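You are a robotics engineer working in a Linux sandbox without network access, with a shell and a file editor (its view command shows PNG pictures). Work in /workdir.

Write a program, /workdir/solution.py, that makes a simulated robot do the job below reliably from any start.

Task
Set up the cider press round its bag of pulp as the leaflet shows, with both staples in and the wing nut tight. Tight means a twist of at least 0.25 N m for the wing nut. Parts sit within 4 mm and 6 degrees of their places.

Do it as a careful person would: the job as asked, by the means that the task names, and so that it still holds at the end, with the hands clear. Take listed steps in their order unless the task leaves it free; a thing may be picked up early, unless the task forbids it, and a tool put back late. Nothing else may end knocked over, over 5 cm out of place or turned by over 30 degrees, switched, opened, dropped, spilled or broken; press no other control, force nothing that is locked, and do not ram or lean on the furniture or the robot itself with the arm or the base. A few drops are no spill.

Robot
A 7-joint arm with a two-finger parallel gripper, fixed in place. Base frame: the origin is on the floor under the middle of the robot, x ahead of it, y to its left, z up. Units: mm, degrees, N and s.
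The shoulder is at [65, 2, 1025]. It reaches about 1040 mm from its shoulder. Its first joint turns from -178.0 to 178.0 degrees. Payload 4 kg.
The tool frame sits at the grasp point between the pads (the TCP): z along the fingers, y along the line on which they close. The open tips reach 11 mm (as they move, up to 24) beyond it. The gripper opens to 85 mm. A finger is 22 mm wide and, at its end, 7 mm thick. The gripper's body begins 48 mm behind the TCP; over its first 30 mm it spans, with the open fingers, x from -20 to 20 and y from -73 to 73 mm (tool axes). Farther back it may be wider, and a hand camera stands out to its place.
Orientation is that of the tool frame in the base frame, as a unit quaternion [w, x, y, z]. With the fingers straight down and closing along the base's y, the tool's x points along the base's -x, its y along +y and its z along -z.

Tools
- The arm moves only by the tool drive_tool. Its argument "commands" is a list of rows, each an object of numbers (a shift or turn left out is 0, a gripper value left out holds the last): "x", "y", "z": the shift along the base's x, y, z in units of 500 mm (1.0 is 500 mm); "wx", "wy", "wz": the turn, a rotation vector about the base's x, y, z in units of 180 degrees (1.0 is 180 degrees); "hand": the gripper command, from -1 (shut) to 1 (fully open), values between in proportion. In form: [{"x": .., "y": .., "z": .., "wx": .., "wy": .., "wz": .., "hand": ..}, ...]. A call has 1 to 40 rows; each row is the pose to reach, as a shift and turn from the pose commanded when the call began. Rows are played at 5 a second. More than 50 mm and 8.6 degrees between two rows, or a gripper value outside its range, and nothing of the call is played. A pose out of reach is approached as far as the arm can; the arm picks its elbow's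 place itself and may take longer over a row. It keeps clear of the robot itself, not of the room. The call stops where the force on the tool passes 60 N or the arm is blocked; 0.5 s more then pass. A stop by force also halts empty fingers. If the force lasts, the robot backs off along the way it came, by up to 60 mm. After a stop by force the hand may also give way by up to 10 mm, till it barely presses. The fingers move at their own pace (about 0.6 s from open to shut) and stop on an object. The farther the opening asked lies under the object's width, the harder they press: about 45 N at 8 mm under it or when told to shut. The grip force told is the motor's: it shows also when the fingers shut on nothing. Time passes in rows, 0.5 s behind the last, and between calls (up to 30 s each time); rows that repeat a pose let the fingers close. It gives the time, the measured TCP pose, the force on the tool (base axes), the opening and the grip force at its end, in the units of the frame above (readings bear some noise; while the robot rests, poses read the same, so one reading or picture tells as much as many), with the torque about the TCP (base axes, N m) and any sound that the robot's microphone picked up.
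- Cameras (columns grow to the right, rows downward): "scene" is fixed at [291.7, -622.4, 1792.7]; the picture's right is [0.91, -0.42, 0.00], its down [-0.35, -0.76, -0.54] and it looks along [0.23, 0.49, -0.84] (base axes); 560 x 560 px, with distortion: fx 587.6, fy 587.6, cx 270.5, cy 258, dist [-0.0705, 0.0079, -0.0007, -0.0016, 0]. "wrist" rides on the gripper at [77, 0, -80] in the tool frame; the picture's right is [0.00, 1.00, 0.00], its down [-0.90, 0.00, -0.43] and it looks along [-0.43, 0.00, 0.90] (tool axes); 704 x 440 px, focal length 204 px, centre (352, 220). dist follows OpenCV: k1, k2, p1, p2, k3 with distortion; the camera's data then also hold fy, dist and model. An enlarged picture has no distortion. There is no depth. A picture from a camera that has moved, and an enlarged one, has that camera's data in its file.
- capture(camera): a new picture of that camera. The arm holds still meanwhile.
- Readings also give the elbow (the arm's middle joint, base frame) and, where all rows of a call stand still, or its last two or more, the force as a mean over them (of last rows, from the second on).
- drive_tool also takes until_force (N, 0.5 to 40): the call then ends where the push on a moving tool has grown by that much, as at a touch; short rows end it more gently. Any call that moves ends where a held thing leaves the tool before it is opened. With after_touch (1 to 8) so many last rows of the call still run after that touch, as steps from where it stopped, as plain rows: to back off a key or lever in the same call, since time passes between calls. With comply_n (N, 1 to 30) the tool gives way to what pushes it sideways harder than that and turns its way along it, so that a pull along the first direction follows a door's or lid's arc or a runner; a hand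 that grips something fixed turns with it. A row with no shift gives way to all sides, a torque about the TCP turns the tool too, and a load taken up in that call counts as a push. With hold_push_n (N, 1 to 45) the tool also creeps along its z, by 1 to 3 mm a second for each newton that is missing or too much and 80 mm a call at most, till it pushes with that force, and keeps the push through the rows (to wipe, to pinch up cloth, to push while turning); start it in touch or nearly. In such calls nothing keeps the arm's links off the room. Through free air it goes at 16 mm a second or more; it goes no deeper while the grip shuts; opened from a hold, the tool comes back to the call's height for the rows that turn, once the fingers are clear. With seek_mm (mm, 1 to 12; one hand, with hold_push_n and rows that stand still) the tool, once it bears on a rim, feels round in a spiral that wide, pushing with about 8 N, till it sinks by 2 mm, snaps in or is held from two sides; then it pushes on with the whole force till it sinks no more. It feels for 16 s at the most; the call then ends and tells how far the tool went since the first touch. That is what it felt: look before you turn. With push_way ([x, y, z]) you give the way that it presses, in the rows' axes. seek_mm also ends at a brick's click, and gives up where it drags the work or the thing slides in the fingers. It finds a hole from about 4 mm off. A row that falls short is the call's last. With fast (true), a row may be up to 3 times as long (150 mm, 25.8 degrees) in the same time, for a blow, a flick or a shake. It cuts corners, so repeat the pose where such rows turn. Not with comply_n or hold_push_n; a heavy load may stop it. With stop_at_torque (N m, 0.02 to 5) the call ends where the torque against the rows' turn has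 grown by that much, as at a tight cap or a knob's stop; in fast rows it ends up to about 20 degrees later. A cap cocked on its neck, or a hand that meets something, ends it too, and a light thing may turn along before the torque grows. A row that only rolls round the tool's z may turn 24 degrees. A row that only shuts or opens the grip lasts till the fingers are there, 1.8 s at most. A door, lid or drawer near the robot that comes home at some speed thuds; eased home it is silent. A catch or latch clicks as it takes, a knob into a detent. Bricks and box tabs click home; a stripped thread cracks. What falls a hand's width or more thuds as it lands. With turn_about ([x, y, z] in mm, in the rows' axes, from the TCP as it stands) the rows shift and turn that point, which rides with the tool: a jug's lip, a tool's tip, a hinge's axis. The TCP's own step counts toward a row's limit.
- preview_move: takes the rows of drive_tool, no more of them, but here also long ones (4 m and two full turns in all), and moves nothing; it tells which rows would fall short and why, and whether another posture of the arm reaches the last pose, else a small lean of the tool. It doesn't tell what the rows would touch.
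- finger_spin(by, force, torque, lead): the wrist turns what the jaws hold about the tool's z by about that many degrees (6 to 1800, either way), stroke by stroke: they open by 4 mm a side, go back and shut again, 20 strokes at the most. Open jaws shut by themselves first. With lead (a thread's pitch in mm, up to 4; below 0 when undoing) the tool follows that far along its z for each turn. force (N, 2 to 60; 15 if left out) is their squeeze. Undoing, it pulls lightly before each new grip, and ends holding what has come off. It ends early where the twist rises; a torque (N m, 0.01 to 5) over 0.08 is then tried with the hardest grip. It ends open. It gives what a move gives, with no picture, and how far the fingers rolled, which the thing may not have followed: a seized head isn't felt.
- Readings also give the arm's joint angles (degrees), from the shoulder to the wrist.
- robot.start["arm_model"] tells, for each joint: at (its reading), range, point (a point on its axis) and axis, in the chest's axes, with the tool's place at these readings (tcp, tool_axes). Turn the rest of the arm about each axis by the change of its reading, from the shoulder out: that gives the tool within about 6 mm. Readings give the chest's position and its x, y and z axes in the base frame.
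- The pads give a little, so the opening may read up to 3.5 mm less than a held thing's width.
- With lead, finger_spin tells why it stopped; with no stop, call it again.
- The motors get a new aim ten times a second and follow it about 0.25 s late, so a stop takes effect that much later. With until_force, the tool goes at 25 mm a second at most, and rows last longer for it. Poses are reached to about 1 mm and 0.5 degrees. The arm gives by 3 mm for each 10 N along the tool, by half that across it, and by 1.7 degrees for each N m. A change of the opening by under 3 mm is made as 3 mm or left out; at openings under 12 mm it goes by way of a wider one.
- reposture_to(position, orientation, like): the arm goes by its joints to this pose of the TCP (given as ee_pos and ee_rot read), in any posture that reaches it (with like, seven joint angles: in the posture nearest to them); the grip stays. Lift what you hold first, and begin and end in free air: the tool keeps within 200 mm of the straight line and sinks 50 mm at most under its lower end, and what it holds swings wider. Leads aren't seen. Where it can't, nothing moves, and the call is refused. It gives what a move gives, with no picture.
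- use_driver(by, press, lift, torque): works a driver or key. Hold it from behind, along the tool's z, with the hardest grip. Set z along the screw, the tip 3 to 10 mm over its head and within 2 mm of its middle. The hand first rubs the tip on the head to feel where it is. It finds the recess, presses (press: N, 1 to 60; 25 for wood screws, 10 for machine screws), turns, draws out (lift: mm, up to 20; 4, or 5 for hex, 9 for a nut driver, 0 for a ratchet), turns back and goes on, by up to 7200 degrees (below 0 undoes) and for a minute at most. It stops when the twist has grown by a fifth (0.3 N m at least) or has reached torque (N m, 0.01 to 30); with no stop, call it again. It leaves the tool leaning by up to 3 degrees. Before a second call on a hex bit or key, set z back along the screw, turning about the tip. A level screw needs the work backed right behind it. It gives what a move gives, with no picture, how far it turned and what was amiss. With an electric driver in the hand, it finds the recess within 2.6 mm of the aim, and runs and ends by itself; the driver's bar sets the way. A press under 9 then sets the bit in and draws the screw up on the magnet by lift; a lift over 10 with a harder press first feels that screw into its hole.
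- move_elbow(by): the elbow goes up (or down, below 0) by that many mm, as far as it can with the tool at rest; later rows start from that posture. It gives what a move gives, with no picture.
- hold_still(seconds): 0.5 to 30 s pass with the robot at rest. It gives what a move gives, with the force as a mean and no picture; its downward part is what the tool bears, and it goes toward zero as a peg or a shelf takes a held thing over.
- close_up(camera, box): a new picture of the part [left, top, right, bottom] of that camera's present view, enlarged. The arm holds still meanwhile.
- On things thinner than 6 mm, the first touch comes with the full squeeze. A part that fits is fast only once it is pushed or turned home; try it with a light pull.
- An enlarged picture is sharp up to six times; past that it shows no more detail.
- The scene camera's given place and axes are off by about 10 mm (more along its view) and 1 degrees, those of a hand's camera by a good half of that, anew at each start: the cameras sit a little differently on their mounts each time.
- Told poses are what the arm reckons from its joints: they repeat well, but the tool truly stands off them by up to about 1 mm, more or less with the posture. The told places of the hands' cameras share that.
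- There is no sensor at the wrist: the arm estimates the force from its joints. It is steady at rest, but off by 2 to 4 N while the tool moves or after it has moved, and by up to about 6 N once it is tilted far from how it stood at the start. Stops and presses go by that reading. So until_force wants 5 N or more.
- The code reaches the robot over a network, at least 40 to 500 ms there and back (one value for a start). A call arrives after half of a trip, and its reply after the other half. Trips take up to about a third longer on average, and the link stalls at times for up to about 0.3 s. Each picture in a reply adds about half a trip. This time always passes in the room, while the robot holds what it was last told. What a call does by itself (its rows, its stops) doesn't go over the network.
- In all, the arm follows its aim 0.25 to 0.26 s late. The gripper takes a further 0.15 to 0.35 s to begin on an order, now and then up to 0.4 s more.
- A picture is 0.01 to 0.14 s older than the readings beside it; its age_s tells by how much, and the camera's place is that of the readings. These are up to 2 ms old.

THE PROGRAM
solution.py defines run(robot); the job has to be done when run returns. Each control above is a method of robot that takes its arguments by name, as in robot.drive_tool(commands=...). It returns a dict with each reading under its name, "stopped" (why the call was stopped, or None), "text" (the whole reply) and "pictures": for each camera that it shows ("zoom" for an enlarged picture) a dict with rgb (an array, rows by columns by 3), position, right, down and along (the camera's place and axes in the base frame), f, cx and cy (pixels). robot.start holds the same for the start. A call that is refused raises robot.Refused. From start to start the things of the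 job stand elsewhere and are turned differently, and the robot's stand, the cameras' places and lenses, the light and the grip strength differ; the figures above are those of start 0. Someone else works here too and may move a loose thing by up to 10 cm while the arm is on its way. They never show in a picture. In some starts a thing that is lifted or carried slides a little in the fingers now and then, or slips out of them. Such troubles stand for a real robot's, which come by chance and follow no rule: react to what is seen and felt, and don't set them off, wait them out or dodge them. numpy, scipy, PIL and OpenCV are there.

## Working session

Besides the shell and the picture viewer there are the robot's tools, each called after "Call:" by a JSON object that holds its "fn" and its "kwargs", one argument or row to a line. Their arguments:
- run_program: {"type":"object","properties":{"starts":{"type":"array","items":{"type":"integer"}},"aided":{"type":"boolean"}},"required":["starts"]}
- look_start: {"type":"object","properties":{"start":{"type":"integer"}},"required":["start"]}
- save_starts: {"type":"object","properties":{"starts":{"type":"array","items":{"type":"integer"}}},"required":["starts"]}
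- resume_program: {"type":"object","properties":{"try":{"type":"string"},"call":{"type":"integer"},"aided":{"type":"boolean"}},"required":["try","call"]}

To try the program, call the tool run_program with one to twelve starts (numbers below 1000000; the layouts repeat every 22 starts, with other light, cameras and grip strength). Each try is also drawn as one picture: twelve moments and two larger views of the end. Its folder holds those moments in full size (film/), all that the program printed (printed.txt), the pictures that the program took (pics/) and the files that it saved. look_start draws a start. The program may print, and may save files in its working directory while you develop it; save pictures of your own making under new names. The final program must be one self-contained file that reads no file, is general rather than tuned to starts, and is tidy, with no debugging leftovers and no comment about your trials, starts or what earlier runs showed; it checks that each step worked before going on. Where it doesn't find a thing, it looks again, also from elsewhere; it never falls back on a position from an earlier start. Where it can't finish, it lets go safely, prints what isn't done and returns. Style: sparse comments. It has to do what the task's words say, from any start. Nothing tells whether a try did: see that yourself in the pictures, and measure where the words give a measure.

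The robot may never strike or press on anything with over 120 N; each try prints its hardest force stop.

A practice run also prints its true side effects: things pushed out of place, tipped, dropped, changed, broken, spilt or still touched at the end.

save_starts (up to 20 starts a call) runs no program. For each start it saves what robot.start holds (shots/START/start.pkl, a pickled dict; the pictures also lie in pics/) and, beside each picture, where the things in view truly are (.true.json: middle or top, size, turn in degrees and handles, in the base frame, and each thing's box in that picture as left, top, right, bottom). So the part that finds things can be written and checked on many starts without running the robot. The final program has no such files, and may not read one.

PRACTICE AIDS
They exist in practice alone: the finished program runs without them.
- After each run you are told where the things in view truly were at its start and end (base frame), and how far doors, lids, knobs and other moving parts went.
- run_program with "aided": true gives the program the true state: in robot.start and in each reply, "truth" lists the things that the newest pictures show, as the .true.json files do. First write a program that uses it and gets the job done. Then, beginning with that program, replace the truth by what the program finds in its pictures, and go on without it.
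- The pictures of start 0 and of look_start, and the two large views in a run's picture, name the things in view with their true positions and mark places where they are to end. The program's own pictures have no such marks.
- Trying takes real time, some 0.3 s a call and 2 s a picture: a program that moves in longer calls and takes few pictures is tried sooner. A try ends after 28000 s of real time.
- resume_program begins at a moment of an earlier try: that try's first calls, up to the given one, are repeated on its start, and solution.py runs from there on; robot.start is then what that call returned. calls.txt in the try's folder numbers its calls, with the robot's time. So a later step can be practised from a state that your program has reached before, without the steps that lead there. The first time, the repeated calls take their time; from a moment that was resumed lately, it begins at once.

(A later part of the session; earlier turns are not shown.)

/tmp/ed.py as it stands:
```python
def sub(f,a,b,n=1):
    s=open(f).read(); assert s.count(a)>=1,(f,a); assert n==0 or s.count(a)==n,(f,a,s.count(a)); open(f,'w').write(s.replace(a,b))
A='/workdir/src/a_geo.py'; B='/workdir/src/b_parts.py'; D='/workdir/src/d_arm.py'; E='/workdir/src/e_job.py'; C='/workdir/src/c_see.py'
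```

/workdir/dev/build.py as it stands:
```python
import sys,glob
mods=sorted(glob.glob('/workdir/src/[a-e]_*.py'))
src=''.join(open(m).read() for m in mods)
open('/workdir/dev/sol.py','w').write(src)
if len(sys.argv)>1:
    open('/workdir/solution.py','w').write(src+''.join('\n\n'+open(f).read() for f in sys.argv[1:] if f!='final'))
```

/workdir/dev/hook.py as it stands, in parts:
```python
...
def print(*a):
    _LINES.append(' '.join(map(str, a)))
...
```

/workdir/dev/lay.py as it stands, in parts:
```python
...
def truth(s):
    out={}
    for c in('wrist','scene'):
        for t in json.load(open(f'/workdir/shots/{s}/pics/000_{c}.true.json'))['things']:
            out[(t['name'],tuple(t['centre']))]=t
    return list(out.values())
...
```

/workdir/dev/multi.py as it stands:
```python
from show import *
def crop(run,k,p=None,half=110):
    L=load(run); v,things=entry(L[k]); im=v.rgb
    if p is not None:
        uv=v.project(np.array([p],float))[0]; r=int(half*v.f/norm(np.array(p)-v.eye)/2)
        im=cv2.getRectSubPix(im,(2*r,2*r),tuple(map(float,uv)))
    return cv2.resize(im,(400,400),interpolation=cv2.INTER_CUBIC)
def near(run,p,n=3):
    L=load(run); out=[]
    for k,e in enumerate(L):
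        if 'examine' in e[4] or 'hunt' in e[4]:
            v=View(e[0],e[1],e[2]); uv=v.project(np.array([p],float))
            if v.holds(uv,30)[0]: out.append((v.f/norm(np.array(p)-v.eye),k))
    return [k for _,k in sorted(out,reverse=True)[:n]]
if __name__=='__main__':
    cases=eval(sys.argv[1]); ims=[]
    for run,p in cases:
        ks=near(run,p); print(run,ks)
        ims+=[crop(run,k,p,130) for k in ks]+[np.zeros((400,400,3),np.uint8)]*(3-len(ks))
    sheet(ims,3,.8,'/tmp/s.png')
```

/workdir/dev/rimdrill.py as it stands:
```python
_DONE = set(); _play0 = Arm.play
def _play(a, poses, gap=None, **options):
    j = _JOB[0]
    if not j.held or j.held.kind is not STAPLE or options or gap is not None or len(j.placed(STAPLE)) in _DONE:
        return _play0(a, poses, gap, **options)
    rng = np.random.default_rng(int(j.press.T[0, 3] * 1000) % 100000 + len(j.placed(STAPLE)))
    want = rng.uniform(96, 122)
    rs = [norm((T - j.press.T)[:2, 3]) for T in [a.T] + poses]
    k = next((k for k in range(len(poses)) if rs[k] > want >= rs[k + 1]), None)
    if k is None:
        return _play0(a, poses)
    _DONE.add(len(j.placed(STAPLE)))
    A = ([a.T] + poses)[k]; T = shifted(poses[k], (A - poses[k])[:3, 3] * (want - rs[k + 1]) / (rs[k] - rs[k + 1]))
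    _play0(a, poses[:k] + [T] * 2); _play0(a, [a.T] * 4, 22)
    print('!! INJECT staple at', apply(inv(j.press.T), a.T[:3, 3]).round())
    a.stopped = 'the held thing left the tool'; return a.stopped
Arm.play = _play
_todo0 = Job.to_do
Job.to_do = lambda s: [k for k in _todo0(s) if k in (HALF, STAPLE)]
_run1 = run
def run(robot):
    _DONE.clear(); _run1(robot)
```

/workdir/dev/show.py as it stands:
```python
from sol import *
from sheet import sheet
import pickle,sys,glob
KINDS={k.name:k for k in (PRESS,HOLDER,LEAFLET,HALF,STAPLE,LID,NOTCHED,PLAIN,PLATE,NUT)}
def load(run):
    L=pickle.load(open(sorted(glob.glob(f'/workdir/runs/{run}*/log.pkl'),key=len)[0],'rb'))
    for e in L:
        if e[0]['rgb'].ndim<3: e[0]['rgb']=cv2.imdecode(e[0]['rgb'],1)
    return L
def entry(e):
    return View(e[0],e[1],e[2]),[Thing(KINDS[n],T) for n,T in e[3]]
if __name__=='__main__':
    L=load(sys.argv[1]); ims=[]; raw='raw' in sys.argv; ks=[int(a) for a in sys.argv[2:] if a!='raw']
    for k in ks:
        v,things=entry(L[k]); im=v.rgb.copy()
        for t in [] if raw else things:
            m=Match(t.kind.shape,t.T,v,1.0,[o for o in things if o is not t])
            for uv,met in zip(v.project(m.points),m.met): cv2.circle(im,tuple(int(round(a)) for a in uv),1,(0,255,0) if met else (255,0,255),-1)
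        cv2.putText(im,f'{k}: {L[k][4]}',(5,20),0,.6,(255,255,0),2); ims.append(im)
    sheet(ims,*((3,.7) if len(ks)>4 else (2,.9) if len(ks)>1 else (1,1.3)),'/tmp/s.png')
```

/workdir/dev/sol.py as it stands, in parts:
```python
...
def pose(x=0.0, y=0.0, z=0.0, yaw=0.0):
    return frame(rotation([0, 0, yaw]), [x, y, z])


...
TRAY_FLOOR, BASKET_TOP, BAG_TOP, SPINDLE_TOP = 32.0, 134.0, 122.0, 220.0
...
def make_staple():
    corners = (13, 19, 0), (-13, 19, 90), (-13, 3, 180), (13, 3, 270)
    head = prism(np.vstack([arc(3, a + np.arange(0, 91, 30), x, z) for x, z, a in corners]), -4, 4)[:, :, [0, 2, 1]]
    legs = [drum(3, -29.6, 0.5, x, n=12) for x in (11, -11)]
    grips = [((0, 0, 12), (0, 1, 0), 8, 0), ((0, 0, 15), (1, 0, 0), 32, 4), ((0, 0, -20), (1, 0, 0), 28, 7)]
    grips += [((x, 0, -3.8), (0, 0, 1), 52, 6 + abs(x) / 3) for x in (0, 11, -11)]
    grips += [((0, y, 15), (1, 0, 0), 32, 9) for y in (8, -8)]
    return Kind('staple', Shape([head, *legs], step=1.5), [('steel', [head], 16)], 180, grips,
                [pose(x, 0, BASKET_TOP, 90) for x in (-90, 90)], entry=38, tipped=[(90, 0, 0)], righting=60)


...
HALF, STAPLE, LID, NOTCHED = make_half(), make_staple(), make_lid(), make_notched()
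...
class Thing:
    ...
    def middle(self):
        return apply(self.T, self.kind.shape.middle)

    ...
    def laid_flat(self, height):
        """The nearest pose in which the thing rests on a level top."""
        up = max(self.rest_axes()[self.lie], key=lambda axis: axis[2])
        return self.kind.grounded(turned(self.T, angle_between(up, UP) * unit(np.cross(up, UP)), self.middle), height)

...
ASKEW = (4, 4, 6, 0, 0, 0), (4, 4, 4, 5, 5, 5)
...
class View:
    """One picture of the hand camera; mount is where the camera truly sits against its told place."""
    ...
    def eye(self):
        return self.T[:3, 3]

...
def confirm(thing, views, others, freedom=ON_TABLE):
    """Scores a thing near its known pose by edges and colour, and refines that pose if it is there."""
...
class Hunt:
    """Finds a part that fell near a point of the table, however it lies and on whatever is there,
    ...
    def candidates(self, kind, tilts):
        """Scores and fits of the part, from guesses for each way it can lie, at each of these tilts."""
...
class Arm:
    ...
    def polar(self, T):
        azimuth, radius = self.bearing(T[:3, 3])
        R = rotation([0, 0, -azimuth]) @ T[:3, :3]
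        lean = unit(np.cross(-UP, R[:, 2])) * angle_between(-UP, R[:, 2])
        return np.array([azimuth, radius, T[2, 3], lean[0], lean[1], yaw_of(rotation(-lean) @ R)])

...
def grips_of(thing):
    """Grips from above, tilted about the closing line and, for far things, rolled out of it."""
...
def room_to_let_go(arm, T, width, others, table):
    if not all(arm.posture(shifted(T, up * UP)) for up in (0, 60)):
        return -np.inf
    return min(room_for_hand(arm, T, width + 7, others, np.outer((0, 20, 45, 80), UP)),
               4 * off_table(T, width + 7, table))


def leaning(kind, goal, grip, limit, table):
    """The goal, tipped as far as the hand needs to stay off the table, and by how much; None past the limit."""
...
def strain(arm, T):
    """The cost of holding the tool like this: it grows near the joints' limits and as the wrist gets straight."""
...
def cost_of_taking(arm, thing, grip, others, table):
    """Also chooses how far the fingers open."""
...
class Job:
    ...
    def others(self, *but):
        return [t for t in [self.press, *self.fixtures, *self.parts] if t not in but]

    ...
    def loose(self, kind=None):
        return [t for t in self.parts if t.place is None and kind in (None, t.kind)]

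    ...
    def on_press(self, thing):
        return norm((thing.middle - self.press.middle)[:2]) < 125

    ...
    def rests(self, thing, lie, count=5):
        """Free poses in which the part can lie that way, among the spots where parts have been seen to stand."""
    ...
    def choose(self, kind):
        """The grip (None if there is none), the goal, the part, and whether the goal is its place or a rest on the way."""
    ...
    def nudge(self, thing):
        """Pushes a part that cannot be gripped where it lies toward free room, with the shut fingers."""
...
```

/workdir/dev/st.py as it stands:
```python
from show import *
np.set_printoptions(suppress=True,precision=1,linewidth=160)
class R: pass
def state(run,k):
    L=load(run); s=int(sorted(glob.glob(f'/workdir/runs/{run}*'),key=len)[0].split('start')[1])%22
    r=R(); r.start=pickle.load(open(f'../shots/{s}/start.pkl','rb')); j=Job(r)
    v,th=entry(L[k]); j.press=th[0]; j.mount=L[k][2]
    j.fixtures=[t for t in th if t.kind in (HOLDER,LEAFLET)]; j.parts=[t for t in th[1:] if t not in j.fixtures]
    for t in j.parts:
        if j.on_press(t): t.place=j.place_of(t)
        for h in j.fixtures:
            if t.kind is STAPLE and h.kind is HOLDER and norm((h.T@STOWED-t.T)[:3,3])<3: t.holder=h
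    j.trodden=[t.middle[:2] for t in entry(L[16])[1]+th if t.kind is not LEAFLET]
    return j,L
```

```bash
cd /workdir; cat > /tmp/e2.py <<'EOF'
exec(open('/tmp/ed.py').read())
sub(B, '''                [pose(x, 0, BASKET_TOP, 90) for x in (-90, 90)], entry=38, tipped=[(90, 0, 0)], righting=60)''',
'''                [pose(x, 0, BASKET_TOP, 90) for x in (-90, 90)], entry=38,
                tipped=[(90, 0, 0), (0, 90, 0), (180, 0, 0)], righting=60)''')
EOF
python3 /tmp/e2.py; cd dev; python3 build.py; cat > t_h.py <<'EOF'
from st import *
import time
def test(run,ks,truth):
    j,L=state(run,ks[-1]); views=[View(L[k][0],L[k][1],L[k][2]) for k in ks]
    c=views[0].eye+views[0].T[:3,2]*(j.table-views[0].eye[2])/views[0].T[2,2]
    h=Hunt(views,np.r_[c[:2],j.table],j.others()); t=time.time()
    f=sorted(h.candidates(STAPLE,[(0,0,0)]),key=lambda f:-f[0])
    print(run,truth,c,[(round(s,2),x.middle.round(),x.lie) for s,x in f[:4]],round(time.time()-t))
    x=f[0][1]; j.parts.append(x); x.T=x.laid_flat(j.table) if not j.on_press(x) else x.T
    t=time.time(); g,goal,th,final=j.choose(STAPLE)
    print('   ',g and (g.family[1:],g.cost,j.arm.polar(th.T@g.T),Thing(STAPLE,goal).lie,Thing(STAPLE,goal).middle),th.middle,round(time.time()-t))
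test('036_start145',[72,73,74],(516,-293,756))
test('036_start11',[241,242,243],(433,101,756))
EOF
python3 t_h.py; grep -n "pic" ../runs/036_start14/log.txt | grep -E "pic(16[6-9]|17[0-5]) "; grep -n "pic" ../runs/036_start5/log.txt | grep -E "pic(2[6-9]|3[0-3]) "
```

```text
036_start145 (516, -293, 756) [ 500.4 -216.4  740.4] [(np.float64(0.61), array([ 516., -294.,  755.]), 2), (np.float64(0.55), array([ 518., -291.,  767.]), 3), (np.float64(0.51), array([ 517., -292.,  759.]), 2), (np.float64(0.5), array([ 546., -107.,  804.]), 0)] 4
    ((0, 0), 0.0, array([ 16.6, 457.1, 805.7,  -0. ,  -0.1,  73.4]), 0, array([525.5, -49.6, 870.5])) [498.1 130.6 772.6] 2
036_start11 (433, 101, 756) [260.8  43.5 739.2] [(np.float64(0.3), array([217.,  57., 762.]), 3), (np.float64(0.29), array([196.,  -5., 766.]), 0), (np.float64(0.28), array([227.,  70., 768.]), 0), (np.float64(0.26), array([361., -37., 741.]), 1)] 3
    ((3, 0), 4.0, array([ 20.1, 178.1, 766.2,  -1. ,  40. ,   1.5]), 2, array([ 548.9, -190.6,  757.2])) [216.7  57.1 765. ] 0
565:#383 pic166 d_lost/hunt/examine/look_round/look_down
567:#385 pic167 d_lost/hunt/examine/look_round/look_down
570:#388 pic168 d_lost/hunt/examine/look_round/look_down
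574:#390 pic169 d_lost/hunt/examine/look_round/look_down
576:#392 pic170 d_lost/hunt/examine/look_round/look_down
578:#394 pic171 d_lost/hunt/examine/look_round/look_down
582:#396 pic172 d_lost/hunt/examine/look_round/look_down
584:#398 pic173 d_lost/hunt/examine/look_round/look_down
586:#400 pic174 d_lost/hunt/examine/look_round/look_down
589:#402 pic175 d_lost/hunt/examine/look_round/look_down
111:#67 pic26 work/advance/take/grasp
123:#75 pic27 ance/find_lost/hunt/look_round/look_down
125:#77 pic28 ance/find_lost/hunt/look_round/look_down
127:#79 pic29 ance/find_lost/hunt/look_round/look_down
136:#81 pic30 d_lost/hunt/examine/look_round/look_down
138:#83 pic31 d_lost/hunt/examine/look_round/look_down
140:#85 pic32 d_lost/hunt/examine/look_round/look_down
144:#88 pic33 d_lost/hunt/examine/look_round/look_down
```

```bash
cd /workdir/dev; cat > t_h.py <<'EOF'
from st import *
import time
class Stop(Exception): pass
def test(run,ks,truth,close=None):
    j,L=state(run,ks[-1]); views=[View(L[k][0],L[k][1],L[k][2]) for k in ks]
    def travel(*a,**k): raise Stop
    j.travel=travel
    h=Hunt(views,np.r_[np.array(truth[:2])+[30,-20],j.table],j.others()); t=time.time()
    f=sorted(h.candidates(STAPLE,[(0,0,0)]),key=lambda f:-f[0])
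    print(run,truth,[(round(float(s),2),x.middle.round(),x.lie) for s,x in f[:4]],round(time.time()-t))
    x=f[0][1]
    if close:
        print('   close',confirm(x,[View(L[k][0],L[k][1],L[k][2]) for k in close],j.others(),ASKEW),x.middle)
    for o in j.loose(STAPLE): o.place=0
    j.parts.append(x); x.T=x.laid_flat(j.table) if not j.on_press(x) or x.middle[2]<j.table+20 else x.T
    t=time.time(); g,goal,th,final=j.choose(STAPLE)
    print('   ',g and (g.family[1:],g.cost,j.arm.polar(th.T@g.T),Thing(STAPLE,goal).lie,Thing(STAPLE,goal).middle,j.arm.polar(goal@g.T)),th.middle,round(time.time()-t))
    if g is None:
        try: j.nudge(x)
        except Stop: print('    nudge')
        except DeadEnd: print('    dead')
if __name__=='__main__':
  test('036_start145',[72,73,74],(516,-293,756),[75,76,77])
  test('036_start11',[241,242,243],(433,101,756),[244,245,246])
  test('036_start14',[172,173,174],(60,622,766))
  test('036_start5',[27,28,29],(477,-72,788),[30,31,32])
EOF
python3 t_h.py
```

```text
036_start145 (516, -293, 756) [(0.61, array([ 516., -294.,  755.]), 2), (0.57, array([ 517., -294.,  765.]), 3), (0.54, array([ 517., -295.,  765.]), 2), (0.42, array([ 578., -301.,  771.]), 2)] 4
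   close 0.6296198672558888 [ 515.9 -294.   754. ]
    ((2, 0), 1.6, array([-30.9, 532.9, 775.1, -14.2,  -7.4, -62.6]), 1, array([669.2, 139.6, 755.8]), array([ 14.4, 609.7, 772.5, -45. ,  -1.3,   1.6])) [ 515.9 -294.   756.4] 2
036_start11 (433, 101, 756) [(0.57, array([434., 103., 756.]), 2), (0.51, array([433., 100., 756.]), 2), (0.45, array([425.,  99., 767.]), 3), (0.44, array([425.,  99., 767.]), 3)] 3
   close 0.5576018884148396 [434.  103.9 758.9]
    ((2, 0), 4.0, array([ 16.9, 375.5, 773.4,  -7. ,   3.8, 151.3]), 2, array([ 582. , -172.6,  755.1]), array([-17.9, 568.9, 769.6,  25.5,  28.2,  47.9])) [434.  103.9 755.2] 1
036_start14 (60, 622, 766) [(0.71, array([ 59., 622., 763.]), 3), (0.7, array([ 59., 622., 763.]), 3), (0.5, array([ 63., 625., 761.]), 3), (0.49, array([ 59., 620., 764.]), 0)] 4
    ((3, 0), 1.6, array([ 90.3, 625.7, 768.2,  -7.9,  13.9,  29.7]), 2, array([118. , 672.6, 760.8]), array([ 85.2, 674.9, 766.2, -58.8,  -4.9, -85.2])) [ 59.3 621.7 765.3] 1
036_start5 (477, -72, 788) [(0.56, array([475., -58., 767.]), 0), (0.37, array([551., -38., 888.]), 2), (0.36, array([546., -38., 875.]), 0), (0.34, array([455., -90., 790.]), 1)] 5
   close 0.4854569124752248 [476.6 -58.7 766.5]
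    None [476.6 -58.7 766.5] 5
    dead
```

```bash
cd /workdir/dev; cat > t_s.py <<'EOF'
from st import *
j,L=state('036_start145',74)
for o in j.loose(STAPLE): o.place=0
for yaw in (0,90,180,270):
  x=Thing(STAPLE,pose(480,-120-400*0,j.table,yaw)@STAPLE.rests[2]); x.T[:2,3]+=[-60,-200]; j.parts.append(x)
  goals=j.rests(x,0); print('yaw',yaw,x.middle,len(goals))
  for g in grips_of(x):
    if g.family[2]!=0 or g.cost<2.3: continue
    T=x.T@g.T
    row=[]
    for goal,_,_ in goals:
        l=leaning(STAPLE,goal,g,0,j.table)
        if l: row.append((round(float(strain(j.arm,goal@g.T)),1),round(float(room_to_let_go(j.arm,goal@g.T,g.width,j.others(x),j.table)),1)))
    if row: print(g.cost,g.T[:3,3],round(float(strain(j.arm,T)),1),round(float(cost_of_taking(j.arm,x,g,j.others(x),j.table)),1),row)
  j.parts.remove(x)
EOF
python3 t_s.py; sed -n 126,172p ../src/b_parts.py
```

```text
yaw 0 [ 420.  -320.   756.4] 2
3.2 [-18.1   0.   21.2] 0.4 0.0 [(0.3, -5.8), (1.3, -8.2)]
7.2 [-18.9   2.4  21.1] 0.5 0.0 [(0.4, -1.9), (1.0, -17.5)]
7.2 [-18.9  -2.4  21.1] 0.3 0.0 [(0.3, -inf), (2.5, -3.2)]
11.2 [-19.5   4.8  20.8] inf 0.0 [(0.5, -2.8), (0.8, -18.0)]
11.2 [-19.5  -4.8  20.8] 0.3 0.0 [(inf, -inf), (inf, -inf)]
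4.0 [-17.    0.   23.1] 0.4 0.0 [(0.2, -1.2), (1.2, -7.1)]
8.0 [-17.9   2.4  23. ] 0.5 0.0 [(0.3, -1.9), (0.9, -16.1)]
8.0 [-17.9  -2.4  23. ] 0.3 0.0 [(0.2, -1.9), (2.7, -3.3)]
12.0 [-18.5   4.8  22.7] 0.6 0.0 [(0.4, -3.0), (0.6, -18.0)]
12.0 [-18.5  -4.8  22.7] 0.3 0.0 [(inf, -inf), (inf, -inf)]
4.8 [-15.4   0.   24.9] 0.4 1.3 [(0.2, -0.9), (1.1, -8.2)]
8.8 [-16.3   2.4  24.8] 0.5 0.0 [(0.3, -1.9), (0.7, -10.0)]
8.8 [-16.3  -2.4  24.8] inf inf [(0.1, -1.9), (2.6, -3.2)]
12.8 [-17.    4.8  24.4] 0.6 0.3 [(0.4, -3.0), (0.5, -17.8)]
12.8 [-17.   -4.8  24.4] inf inf [(0.1, -3.0), (inf, -inf)]
5.6 [-13.4   0.   26.4] inf 3.4 [(0.1, -0.4), (0.8, -2.1)]
9.6 [-14.3   2.4  26.2] 0.5 2.1 [(0.2, -1.6), (0.5, -3.5)]
9.6 [-14.3  -2.4  26.2] inf inf [(0.1, -1.6), (2.4, -1.6)]
13.6 [-15.1   4.8  25.8] 0.6 1.9 [(0.4, -2.7), (0.4, -6.6)]
13.6 [-15.1  -4.8  25.8] inf inf [(0.1, -2.7), (inf, -inf)]
5.6 [-13.4   0.   26.4] inf inf [(0.4, -0.4), (1.0, -0.4)]
9.6 [-14.3  -2.4  26.2] inf inf [(0.3, -1.6), (2.6, -1.6)]
9.6 [-14.3   2.4  26.2] 0.2 inf [(0.5, -1.6), (0.6, -1.6)]
13.6 [-15.1  -4.8  25.8] inf inf [(0.2, -2.7), (inf, -2.7)]
13.6 [-15.1   4.8  25.8] 0.3 inf [(0.7, -2.7), (0.5, -4.0)]
4.8 [-15.4   0.   24.9] 0.1 inf [(0.4, -0.9), (1.3, -0.9)]
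8.8 [-16.3  -2.4  24.8] inf inf [(0.3, -1.9), (3.0, -1.9)]
8.8 [-16.3   2.4  24.8] 0.2 inf [(0.6, -1.9), (0.9, -1.9)]
12.8 [-17.   -4.8  24.4] inf inf [(0.3, -3.0), (inf, -3.0)]
12.8 [-17.    4.8  24.4] 0.2 inf [(0.7, -3.0), (0.6, -4.1)]
4.0 [-17.    0.   23.1] 0.1 0.9 [(0.5, -1.2), (1.5, -3.6)]
8.0 [-17.9  -2.4  23. ] 0.0 inf [(0.4, -1.9), (inf, -inf)]
8.0 [-17.9   2.4  23. ] 0.1 0.2 [(0.6, -1.9), (1.1, -6.2)]
12.0 [-18.5  -4.8  22.7] 0.0 inf [(inf, -inf), (inf, -3.0)]
12.0 [-18.5   4.8  22.7] 0.2 0.1 [(0.8, -3.0), (0.8, -5.3)]
3.2 [-18.1   0.   21.2] 0.1 0.0 [(0.5, -1.3), (1.7, -7.6)]
7.2 [-18.9  -2.4  21.1] 0.0 0.0 [(0.5, -inf), (inf, -inf)]
7.2 [-18.9   2.4  21.1] 0.1 0.0 [(0.6, -1.9), (1.3, -6.0)]
11.2 [-19.5  -4.8  20.8] 0.0 0.4 [(inf, -inf), (inf, -2.8)]
11.2 [-19.5   4.8  20.8] 0.2 0.0 [(0.8, -2.8), (1.0, -11.2)]
2.4 [-18.6   0.   19. ] 0.0 0.0 [(0.6, -inf), (inf, -inf)]
6.4 [-19.5  -2.4  19. ] 0.0 0.0 [(inf, -inf), (inf, -inf)]
6.4 [-19.5   2.4  19. ] 0.1 0.0 [(0.7, -1.7), (1.4, -11.2)]
10.4 [-20.   -4.8  18.8] 0.0 0.0 [(inf, -inf), (inf, -2.2)]
10.4 [-20.    4.8  18.8] 0.2 0.0 [(0.8, -2.2), (1.1, -17.9)]
yaw 90 [ 420.  -320.   756.4] 2
3.2 [-18.1   0.   21.2] 3.3 0.0 [(0.3, -5.8), (1.3, -8.2)]
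7.2 [-18.9   2.4  21.1] inf 0.0 [(0.4, -1.9), (1.0, -17.5)]
7.2 [-18.9  -2.4  21.1] 1.0 0.0 [(0.3, -inf), (2.5, -3.2)]
11.2 [-19.5   4.8  20.8] inf 0.0 [(0.5, -2.8), (0.8, -18.0)]
11.2 [-19.5  -4.8  20.8] 0.7 0.0 [(inf, -inf), (inf, -inf)]
4.0 [-17.    0.   23.1] 3.8 0.0 [(0.2, -1.2), (1.2, -7.1)]
8.0 [-17.9   2.4  23. ] inf 0.0 [(0.3, -1.9), (0.9, -16.1)]
8.0 [-17.9  -2.4  23. ] 1.5 0.0 [(0.2, -1.9), (2.7, -3.3)]
12.0 [-18.5   4.8  22.7] inf 0.0 [(0.4, -3.0), (0.6, -18.0)]
12.0 [-18.5  -4.8  22.7] 1.0 0.0 [(inf, -inf), (inf, -inf)]
4.8 [-15.4   0.   24.9] inf 0.0 [(0.2, -0.9), (1.1, -8.2)]
8.8 [-16.3   2.4  24.8] inf 0.0 [(0.3, -1.9), (0.7, -10.0)]
8.8 [-16.3  -2.4  24.8] 2.0 0.0 [(0.1, -1.9), (2.6, -3.2)]
12.8 [-17.    4.8  24.4] inf 0.0 [(0.4, -3.0), (0.5, -17.8)]
12.8 [-17.   -4.8  24.4] 1.2 0.2 [(0.1, -3.0), (inf, -inf)]
5.6 [-13.4   0.   26.4] inf 0.0 [(0.1, -0.4), (0.8, -2.1)]
9.6 [-14.3   2.4  26.2] inf 0.0 [(0.2, -1.6), (0.5, -3.5)]
9.6 [-14.3  -2.4  26.2] 2.1 0.4 [(0.1, -1.6), (2.4, -1.6)]
13.6 [-15.1   4.8  25.8] inf 0.0 [(0.4, -2.7), (0.4, -6.6)]
13.6 [-15.1  -4.8  25.8] 1.4 inf [(0.1, -2.7), (inf, -inf)]
5.6 [-13.4   0.   26.4] inf inf [(0.4, -0.4), (1.0, -0.4)]
9.6 [-14.3  -2.4  26.2] 1.7 inf [(0.3, -1.6), (2.6, -1.6)]
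9.6 [-14.3   2.4  26.2] inf inf [(0.5, -1.6), (0.6, -1.6)]
13.6 [-15.1  -4.8  25.8] 1.1 inf [(0.2, -2.7), (inf, -2.7)]
13.6 [-15.1   4.8  25.8] inf inf [(0.7, -2.7), (0.5, -4.0)]
4.8 [-15.4   0.   24.9] inf 0.0 [(0.4, -0.9), (1.3, -0.9)]
8.8 [-16.3  -2.4  24.8] 1.7 0.0 [(0.3, -1.9), (3.0, -1.9)]
8.8 [-16.3   2.4  24.8] inf 0.0 [(0.6, -1.9), (0.9, -1.9)]
12.8 [-17.   -4.8  24.4] 1.0 inf [(0.3, -3.0), (inf, -3.0)]
12.8 [-17.    4.8  24.4] inf 1.1 [(0.7, -3.0), (0.6, -4.1)]
4.0 [-17.    0.   23.1] 3.5 0.0 [(0.5, -1.2), (1.5, -3.6)]
8.0 [-17.9  -2.4  23. ] 1.3 0.0 [(0.4, -1.9), (inf, -inf)]
8.0 [-17.9   2.4  23. ] inf 0.0 [(0.6, -1.9), (1.1, -6.2)]
12.0 [-18.5  -4.8  22.7] 0.8 0.6 [(inf, -inf), (inf, -3.0)]
12.0 [-18.5   4.8  22.7] inf 0.0 [(0.8, -3.0), (0.8, -5.3)]
3.2 [-18.1   0.   21.2] 3.1 0.0 [(0.5, -1.3), (1.7, -7.6)]
7.2 [-18.9  -2.4  21.1] 0.9 0.0 [(0.5, -inf), (inf, -inf)]
7.2 [-18.9   2.4  21.1] inf 0.0 [(0.6, -1.9), (1.3, -6.0)]
11.2 [-19.5  -4.8  20.8] 0.6 0.0 [(inf, -inf), (inf, -2.8)]
11.2 [-19.5   4.8  20.8] inf 0.0 [(0.8, -2.8), (1.0, -11.2)]
2.4 [-18.6   0.   19. ] 2.3 0.0 [(0.6, -inf), (inf, -inf)]
6.4 [-19.5  -2.4  19. ] 0.5 0.0 [(inf, -inf), (inf, -inf)]
6.4 [-19.5   2.4  19. ] inf 0.0 [(0.7, -1.7), (1.4, -11.2)]
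10.4 [-20.   -4.8  18.8] 0.4 0.0 [(inf, -inf), (inf, -2.2)]
10.4 [-20.    4.8  18.8] inf 0.0 [(0.8, -2.2), (1.1, -17.9)]
yaw 180 [ 420.  -320.   756.4] 2
3.2 [-18.1   0.   21.2] inf 0.0 [(0.3, -5.8), (1.3, -8.2)]
7.2 [-18.9   2.4  21.1] 1.8 0.0 [(0.4, -1.9), (1.0, -17.5)]
7.2 [-18.9  -2.4  21.1] inf 0.0 [(0.3, -inf), (2.5, -3.2)]
11.2 [-19.5   4.8  20.8] 0.9 0.0 [(0.5, -2.8), (0.8, -18.0)]
11.2 [-19.5  -4.8  20.8] inf 0.0 [(inf, -inf), (inf, -inf)]
4.0 [-17.    0.   23.1] inf 0.0 [(0.2, -1.2), (1.2, -7.1)]
8.0 [-17.9   2.4  23. ] 2.8 0.0 [(0.3, -1.9), (0.9, -16.1)]
8.0 [-17.9  -2.4  23. ] inf 0.0 [(0.2, -1.9), (2.7, -3.3)]
12.0 [-18.5   4.8  22.7] 1.2 0.0 [(0.4, -3.0), (0.6, -18.0)]
12.0 [-18.5  -4.8  22.7] inf 0.0 [(inf, -inf), (inf, -inf)]
4.8 [-15.4   0.   24.9] inf 0.0 [(0.2, -0.9), (1.1, -8.2)]
8.8 [-16.3   2.4  24.8] 3.4 0.0 [(0.3, -1.9), (0.7, -10.0)]
8.8 [-16.3  -2.4  24.8] inf 0.0 [(0.1, -1.9), (2.6, -3.2)]
12.8 [-17.    4.8  24.4] 1.5 0.0 [(0.4, -3.0), (0.5, -17.8)]
12.8 [-17.   -4.8  24.4] inf 0.0 [(0.1, -3.0), (inf, -inf)]
5.6 [-13.4   0.   26.4] inf 0.0 [(0.1, -0.4), (0.8, -2.1)]
9.6 [-14.3   2.4  26.2] inf 0.0 [(0.2, -1.6), (0.5, -3.5)]
9.6 [-14.3  -2.4  26.2] inf 0.0 [(0.1, -1.6), (2.4, -1.6)]
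13.6 [-15.1   4.8  25.8] 1.7 0.0 [(0.4, -2.7), (0.4, -6.6)]
13.6 [-15.1  -4.8  25.8] inf 0.0 [(0.1, -2.7), (inf, -inf)]
5.6 [-13.4   0.   26.4] inf inf [(0.4, -0.4), (1.0, -0.4)]
9.6 [-14.3  -2.4  26.2] inf inf [(0.3, -1.6), (2.6, -1.6)]
9.6 [-14.3   2.4  26.2] 3.2 inf [(0.5, -1.6), (0.6, -1.6)]
13.6 [-15.1  -4.8  25.8] inf inf [(0.2, -2.7), (inf, -2.7)]
13.6 [-15.1   4.8  25.8] 1.4 inf [(0.7, -2.7), (0.5, -4.0)]
4.8 [-15.4   0.   24.9] inf 0.0 [(0.4, -0.9), (1.3, -0.9)]
8.8 [-16.3  -2.4  24.8] inf 0.0 [(0.3, -1.9), (3.0, -1.9)]
8.8 [-16.3   2.4  24.8] 3.1 0.0 [(0.6, -1.9), (0.9, -1.9)]
12.8 [-17.   -4.8  24.4] inf 1.1 [(0.3, -3.0), (inf, -3.0)]
12.8 [-17.    4.8  24.4] 1.3 1.1 [(0.7, -3.0), (0.6, -4.1)]
4.0 [-17.    0.   23.1] inf 0.0 [(0.5, -1.2), (1.5, -3.6)]
8.0 [-17.9  -2.4  23. ] inf 0.0 [(0.4, -1.9), (inf, -inf)]
8.0 [-17.9   2.4  23. ] 2.6 0.0 [(0.6, -1.9), (1.1, -6.2)]
12.0 [-18.5  -4.8  22.7] inf 0.0 [(inf, -inf), (inf, -3.0)]
12.0 [-18.5   4.8  22.7] 1.0 0.0 [(0.8, -3.0), (0.8, -5.3)]
3.2 [-18.1   0.   21.2] inf 0.0 [(0.5, -1.3), (1.7, -7.6)]
7.2 [-18.9  -2.4  21.1] inf 0.0 [(0.5, -inf), (inf, -inf)]
7.2 [-18.9   2.4  21.1] 1.7 0.0 [(0.6, -1.9), (1.3, -6.0)]
11.2 [-19.5  -4.8  20.8] inf 0.0 [(inf, -inf), (inf, -2.8)]
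11.2 [-19.5   4.8  20.8] 0.8 0.0 [(0.8, -2.8), (1.0, -11.2)]
2.4 [-18.6   0.   19. ] 3.3 0.0 [(0.6, -inf), (inf, -inf)]
6.4 [-19.5  -2.4  19. ] inf 0.0 [(inf, -inf), (inf, -inf)]
6.4 [-19.5   2.4  19. ] 0.9 0.0 [(0.7, -1.7), (1.4, -11.2)]
10.4 [-20.   -4.8  18.8] inf 0.0 [(inf, -inf), (inf, -2.2)]
10.4 [-20.    4.8  18.8] 0.5 0.0 [(0.8, -2.2), (1.1, -17.9)]
yaw 270 [ 420.  -320.   756.4] 2
3.2 [-18.1   0.   21.2] 0.4 0.0 [(0.3, -5.8), (1.3, -8.2)]
7.2 [-18.9   2.4  21.1] 0.3 0.0 [(0.4, -1.9), (1.0, -17.5)]
7.2 [-18.9  -2.4  21.1] 0.5 0.0 [(0.3, -inf), (2.5, -3.2)]
11.2 [-19.5   4.8  20.8] 0.2 0.0 [(0.5, -2.8), (0.8, -18.0)]
11.2 [-19.5  -4.8  20.8] inf 0.0 [(inf, -inf), (inf, -inf)]
4.0 [-17.    0.   23.1] 0.4 0.0 [(0.2, -1.2), (1.2, -7.1)]
8.0 [-17.9   2.4  23. ] 0.3 0.0 [(0.3, -1.9), (0.9, -16.1)]
8.0 [-17.9  -2.4  23. ] 0.5 0.0 [(0.2, -1.9), (2.7, -3.3)]
12.0 [-18.5   4.8  22.7] 0.3 0.0 [(0.4, -3.0), (0.6, -18.0)]
12.0 [-18.5  -4.8  22.7] 0.6 0.0 [(inf, -inf), (inf, -inf)]
4.8 [-15.4   0.   24.9] 0.4 0.0 [(0.2, -0.9), (1.1, -8.2)]
8.8 [-16.3   2.4  24.8] 0.4 0.0 [(0.3, -1.9), (0.7, -10.0)]
8.8 [-16.3  -2.4  24.8] 0.5 0.0 [(0.1, -1.9), (2.6, -3.2)]
12.8 [-17.    4.8  24.4] inf 0.0 [(0.4, -3.0), (0.5, -17.8)]
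12.8 [-17.   -4.8  24.4] 0.6 0.0 [(0.1, -3.0), (inf, -inf)]
5.6 [-13.4   0.   26.4] 0.5 0.0 [(0.1, -0.4), (0.8, -2.1)]
9.6 [-14.3   2.4  26.2] inf 0.0 [(0.2, -1.6), (0.5, -3.5)]
9.6 [-14.3  -2.4  26.2] 0.5 0.0 [(0.1, -1.6), (2.4, -1.6)]
13.6 [-15.1   4.8  25.8] inf 0.0 [(0.4, -2.7), (0.4, -6.6)]
13.6 [-15.1  -4.8  25.8] 0.6 0.0 [(0.1, -2.7), (inf, -inf)]
5.6 [-13.4   0.   26.4] 0.2 inf [(0.4, -0.4), (1.0, -0.4)]
9.6 [-14.3  -2.4  26.2] 0.2 inf [(0.3, -1.6), (2.6, -1.6)]
9.6 [-14.3   2.4  26.2] inf inf [(0.5, -1.6), (0.6, -1.6)]
13.6 [-15.1  -4.8  25.8] 0.3 inf [(0.2, -2.7), (inf, -2.7)]
13.6 [-15.1   4.8  25.8] inf inf [(0.7, -2.7), (0.5, -4.0)]
4.8 [-15.4   0.   24.9] 0.1 0.0 [(0.4, -0.9), (1.3, -0.9)]
8.8 [-16.3  -2.4  24.8] 0.2 0.0 [(0.3, -1.9), (3.0, -1.9)]
8.8 [-16.3   2.4  24.8] 0.1 0.0 [(0.6, -1.9), (0.9, -1.9)]
12.8 [-17.   -4.8  24.4] 0.3 1.1 [(0.3, -3.0), (inf, -3.0)]
12.8 [-17.    4.8  24.4] inf 1.1 [(0.7, -3.0), (0.6, -4.1)]
4.0 [-17.    0.   23.1] 0.1 0.0 [(0.5, -1.2), (1.5, -3.6)]
8.0 [-17.9  -2.4  23. ] 0.2 0.0 [(0.4, -1.9), (inf, -inf)]
8.0 [-17.9   2.4  23. ] 0.1 0.0 [(0.6, -1.9), (1.1, -6.2)]
12.0 [-18.5  -4.8  22.7] 0.3 0.0 [(inf, -inf), (inf, -3.0)]
12.0 [-18.5   4.8  22.7] 0.0 0.0 [(0.8, -3.0), (0.8, -5.3)]
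3.2 [-18.1   0.   21.2] 0.1 0.0 [(0.5, -1.3), (1.7, -7.6)]
7.2 [-18.9  -2.4  21.1] 0.1 0.0 [(0.5, -inf), (inf, -inf)]
7.2 [-18.9   2.4  21.1] 0.0 0.0 [(0.6, -1.9), (1.3, -6.0)]
11.2 [-19.5  -4.8  20.8] 0.2 0.0 [(inf, -inf), (inf, -2.8)]
11.2 [-19.5   4.8  20.8] 0.0 0.0 [(0.8, -2.8), (1.0, -11.2)]
2.4 [-18.6   0.   19. ] 0.1 0.0 [(0.6, -inf), (inf, -inf)]
6.4 [-19.5  -2.4  19. ] 0.1 0.0 [(inf, -inf), (inf, -inf)]
6.4 [-19.5   2.4  19. ] 0.0 0.0 [(0.7, -1.7), (1.4, -11.2)]
10.4 [-20.   -4.8  18.8] 0.2 0.0 [(inf, -inf), (inf, -2.2)]
10.4 [-20.    4.8  18.8] 0.0 0.0 [(0.8, -2.2), (1.1, -17.9)]
                [pose(z=BAG_TOP + 82)], entry=28, tipped=[(89, 11, -11), (89, -11, 11)], righting=30)


def make_holder():
    block = box(-23.8, 23.8, -12, 12, 0, 36)
    return Kind('staple holder', Shape([block], step=2.0), [('brown', [box(-23.8, 23.8, -12, 12, 0, 24)], 16)], 180)


def make_leaflet():
    sheet, foot = (apply(turned(np.eye(4), [0, 30, 0]), box(0, 1, -214, 214, 1, top)) for top in (305, 40))
    return Kind('leaflet', Shape([sheet], step=6.0), [('white', [foot], 50)])


PRESS, HOLDER, LEAFLET = make_press(), make_holder(), make_leaflet()
HALF, STAPLE, LID, NOTCHED = make_half(), make_staple(), make_lid(), make_notched()
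PLAIN, PLATE, NUT = make_plain(), make_plate(), make_nut()
CAMERA = frame(np.array([[0, 1, 0], [-0.9026, 0, -0.4305], [-0.4305, 0, 0.9026]]).T, [77, 0, -80.4])


def fingertip(gap):
    """How far the finger ends reach past the TCP at this opening."""
    return np.sqrt(57.15 ** 2 - (gap / 2 - 5.5) ** 2) - 32.3


@functools.lru_cache(maxsize=None)
def pad_shape(gap):
    y, z = gap / 2 + 0.3, fingertip(gap)
    outline = [(-11, z - 37.5), (11, z - 37.5), (11, z - 4), (10, z - 1.3), (7, z), (-7, z), (-10, z - 1.3), (-11, z - 4)]
    return Shape(round_about([prism(outline, y, y + 6.6)[:, :, [0, 2, 1]]], 0, 180), step=1.5)


@functools.lru_cache(maxsize=None)
def hand_shape(gap, wrist=True):
    def link(outline, half_width):
        return prism(cv2.convexHull(np.float32(outline))[:, 0], -half_width, half_width)[:, :, [2, 0, 1]]

    def pivots(*places):
        return np.vstack([arc(6, np.arange(0, 360, 60), *p) for p in places])

    y, z = gap / 2, fingertip(gap)
    finger = [box(-11, 11, y, y + 7.5, z - 38, z),
              link([(y + 7, z - 5), (y + 14, z - 9), (y + 14, z - 50), (y + 7, z - 50)], 7),
              link(pivots((y + 7.5, z - 44.5), (y + 25.5, z - 51), (62, -87), (30, -84)), 13.5),
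              link(pivots((y + 2, z - 55), (13, -77)), 19.5)]
    palm = [box(-20, 20, -30, 30, -80, -52), drum(39, -145, -72, n=12)]
    behind = [drum(47, -300, -145, n=12), box(55, 100, -22, 22, -118, -72), box(40, 100, -46, 46, -190, -148),
              box(-68, -35, -22, 22, -130, -78)]
```

```bash
cd /workdir; cat > /tmp/e3.py <<'EOF'
exec(open('/tmp/ed.py').read())
sub(B, '''    grips += [((0, y, 15), (1, 0, 0), 32, 9) for y in (8, -8)]
''','''    grips += [((0, y, 15), (1, 0, 0), 32, 9) for y in (8, -8)] + [((0, 0, 17), (0, 1, 0), 8, 4.5)]
''')
EOF
python3 /tmp/e3.py; cd dev; python3 build.py;  python3 t_h.py | grep -v "^036\|close"; grep -n "REGRIP_COST =" ../src/*; python3 multi.py "[('036_start21',(464,121,789))]"; tail -3 ../runs/036_start8/log.txt | cut -c1-200
```

```text
    ((2, 0), 1.6, array([-30.9, 532.9, 775.1, -14.2,  -7.4, -62.6]), 1, array([669.2, 139.6, 755.8]), array([ 14.4, 609.7, 772.5, -45. ,  -1.3,   1.6])) [ 515.9 -294.   756.4] 3
    ((2, 0), 4.0, array([ 16.9, 375.5, 773.4,  -7. ,   3.8, 151.3]), 2, array([ 582. , -172.6,  755.1]), array([-17.9, 568.9, 769.6,  25.5,  28.2,  47.9])) [434.  103.9 755.2] 2
    ((3, 0), 1.6, array([ 90.3, 625.7, 768.2,  -7.9,  13.9,  29.7]), 2, array([118. , 672.6, 760.8]), array([ 85.2, 674.9, 766.2, -58.8,  -4.9, -85.2])) [ 59.3 621.7 765.3] 2
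    None [476.6 -58.7 766.5] 7
    dead
../src/e_job.py:144:REGRIP_COST = 6.5
036_start21 [42, 120, 36]
#309 t756 withdraw/rise/go/go n2  p[ 471.4   50.5 1056. ] F[-2.1 -3.9 -1.1] M[0.63, -0.29, 0.08] gap 25.7 gf 0.1 q[ -9  15 -22  88   6  76  75]  mean force: [-2.03, -3.82, -1.15]
Stopped: the staple is out of reach. Not fitted: staple
mount [-1.5  4.  -8.7] [-0.5  0.6  0.2] press (array([565.8,  50.3, 738.9]), np.float64(0.025310067478565127)) cpu 139
```

```bash
cd /workdir/dev; python3 build.py hook.py rimdrill.py
```

```text
(no output)
```

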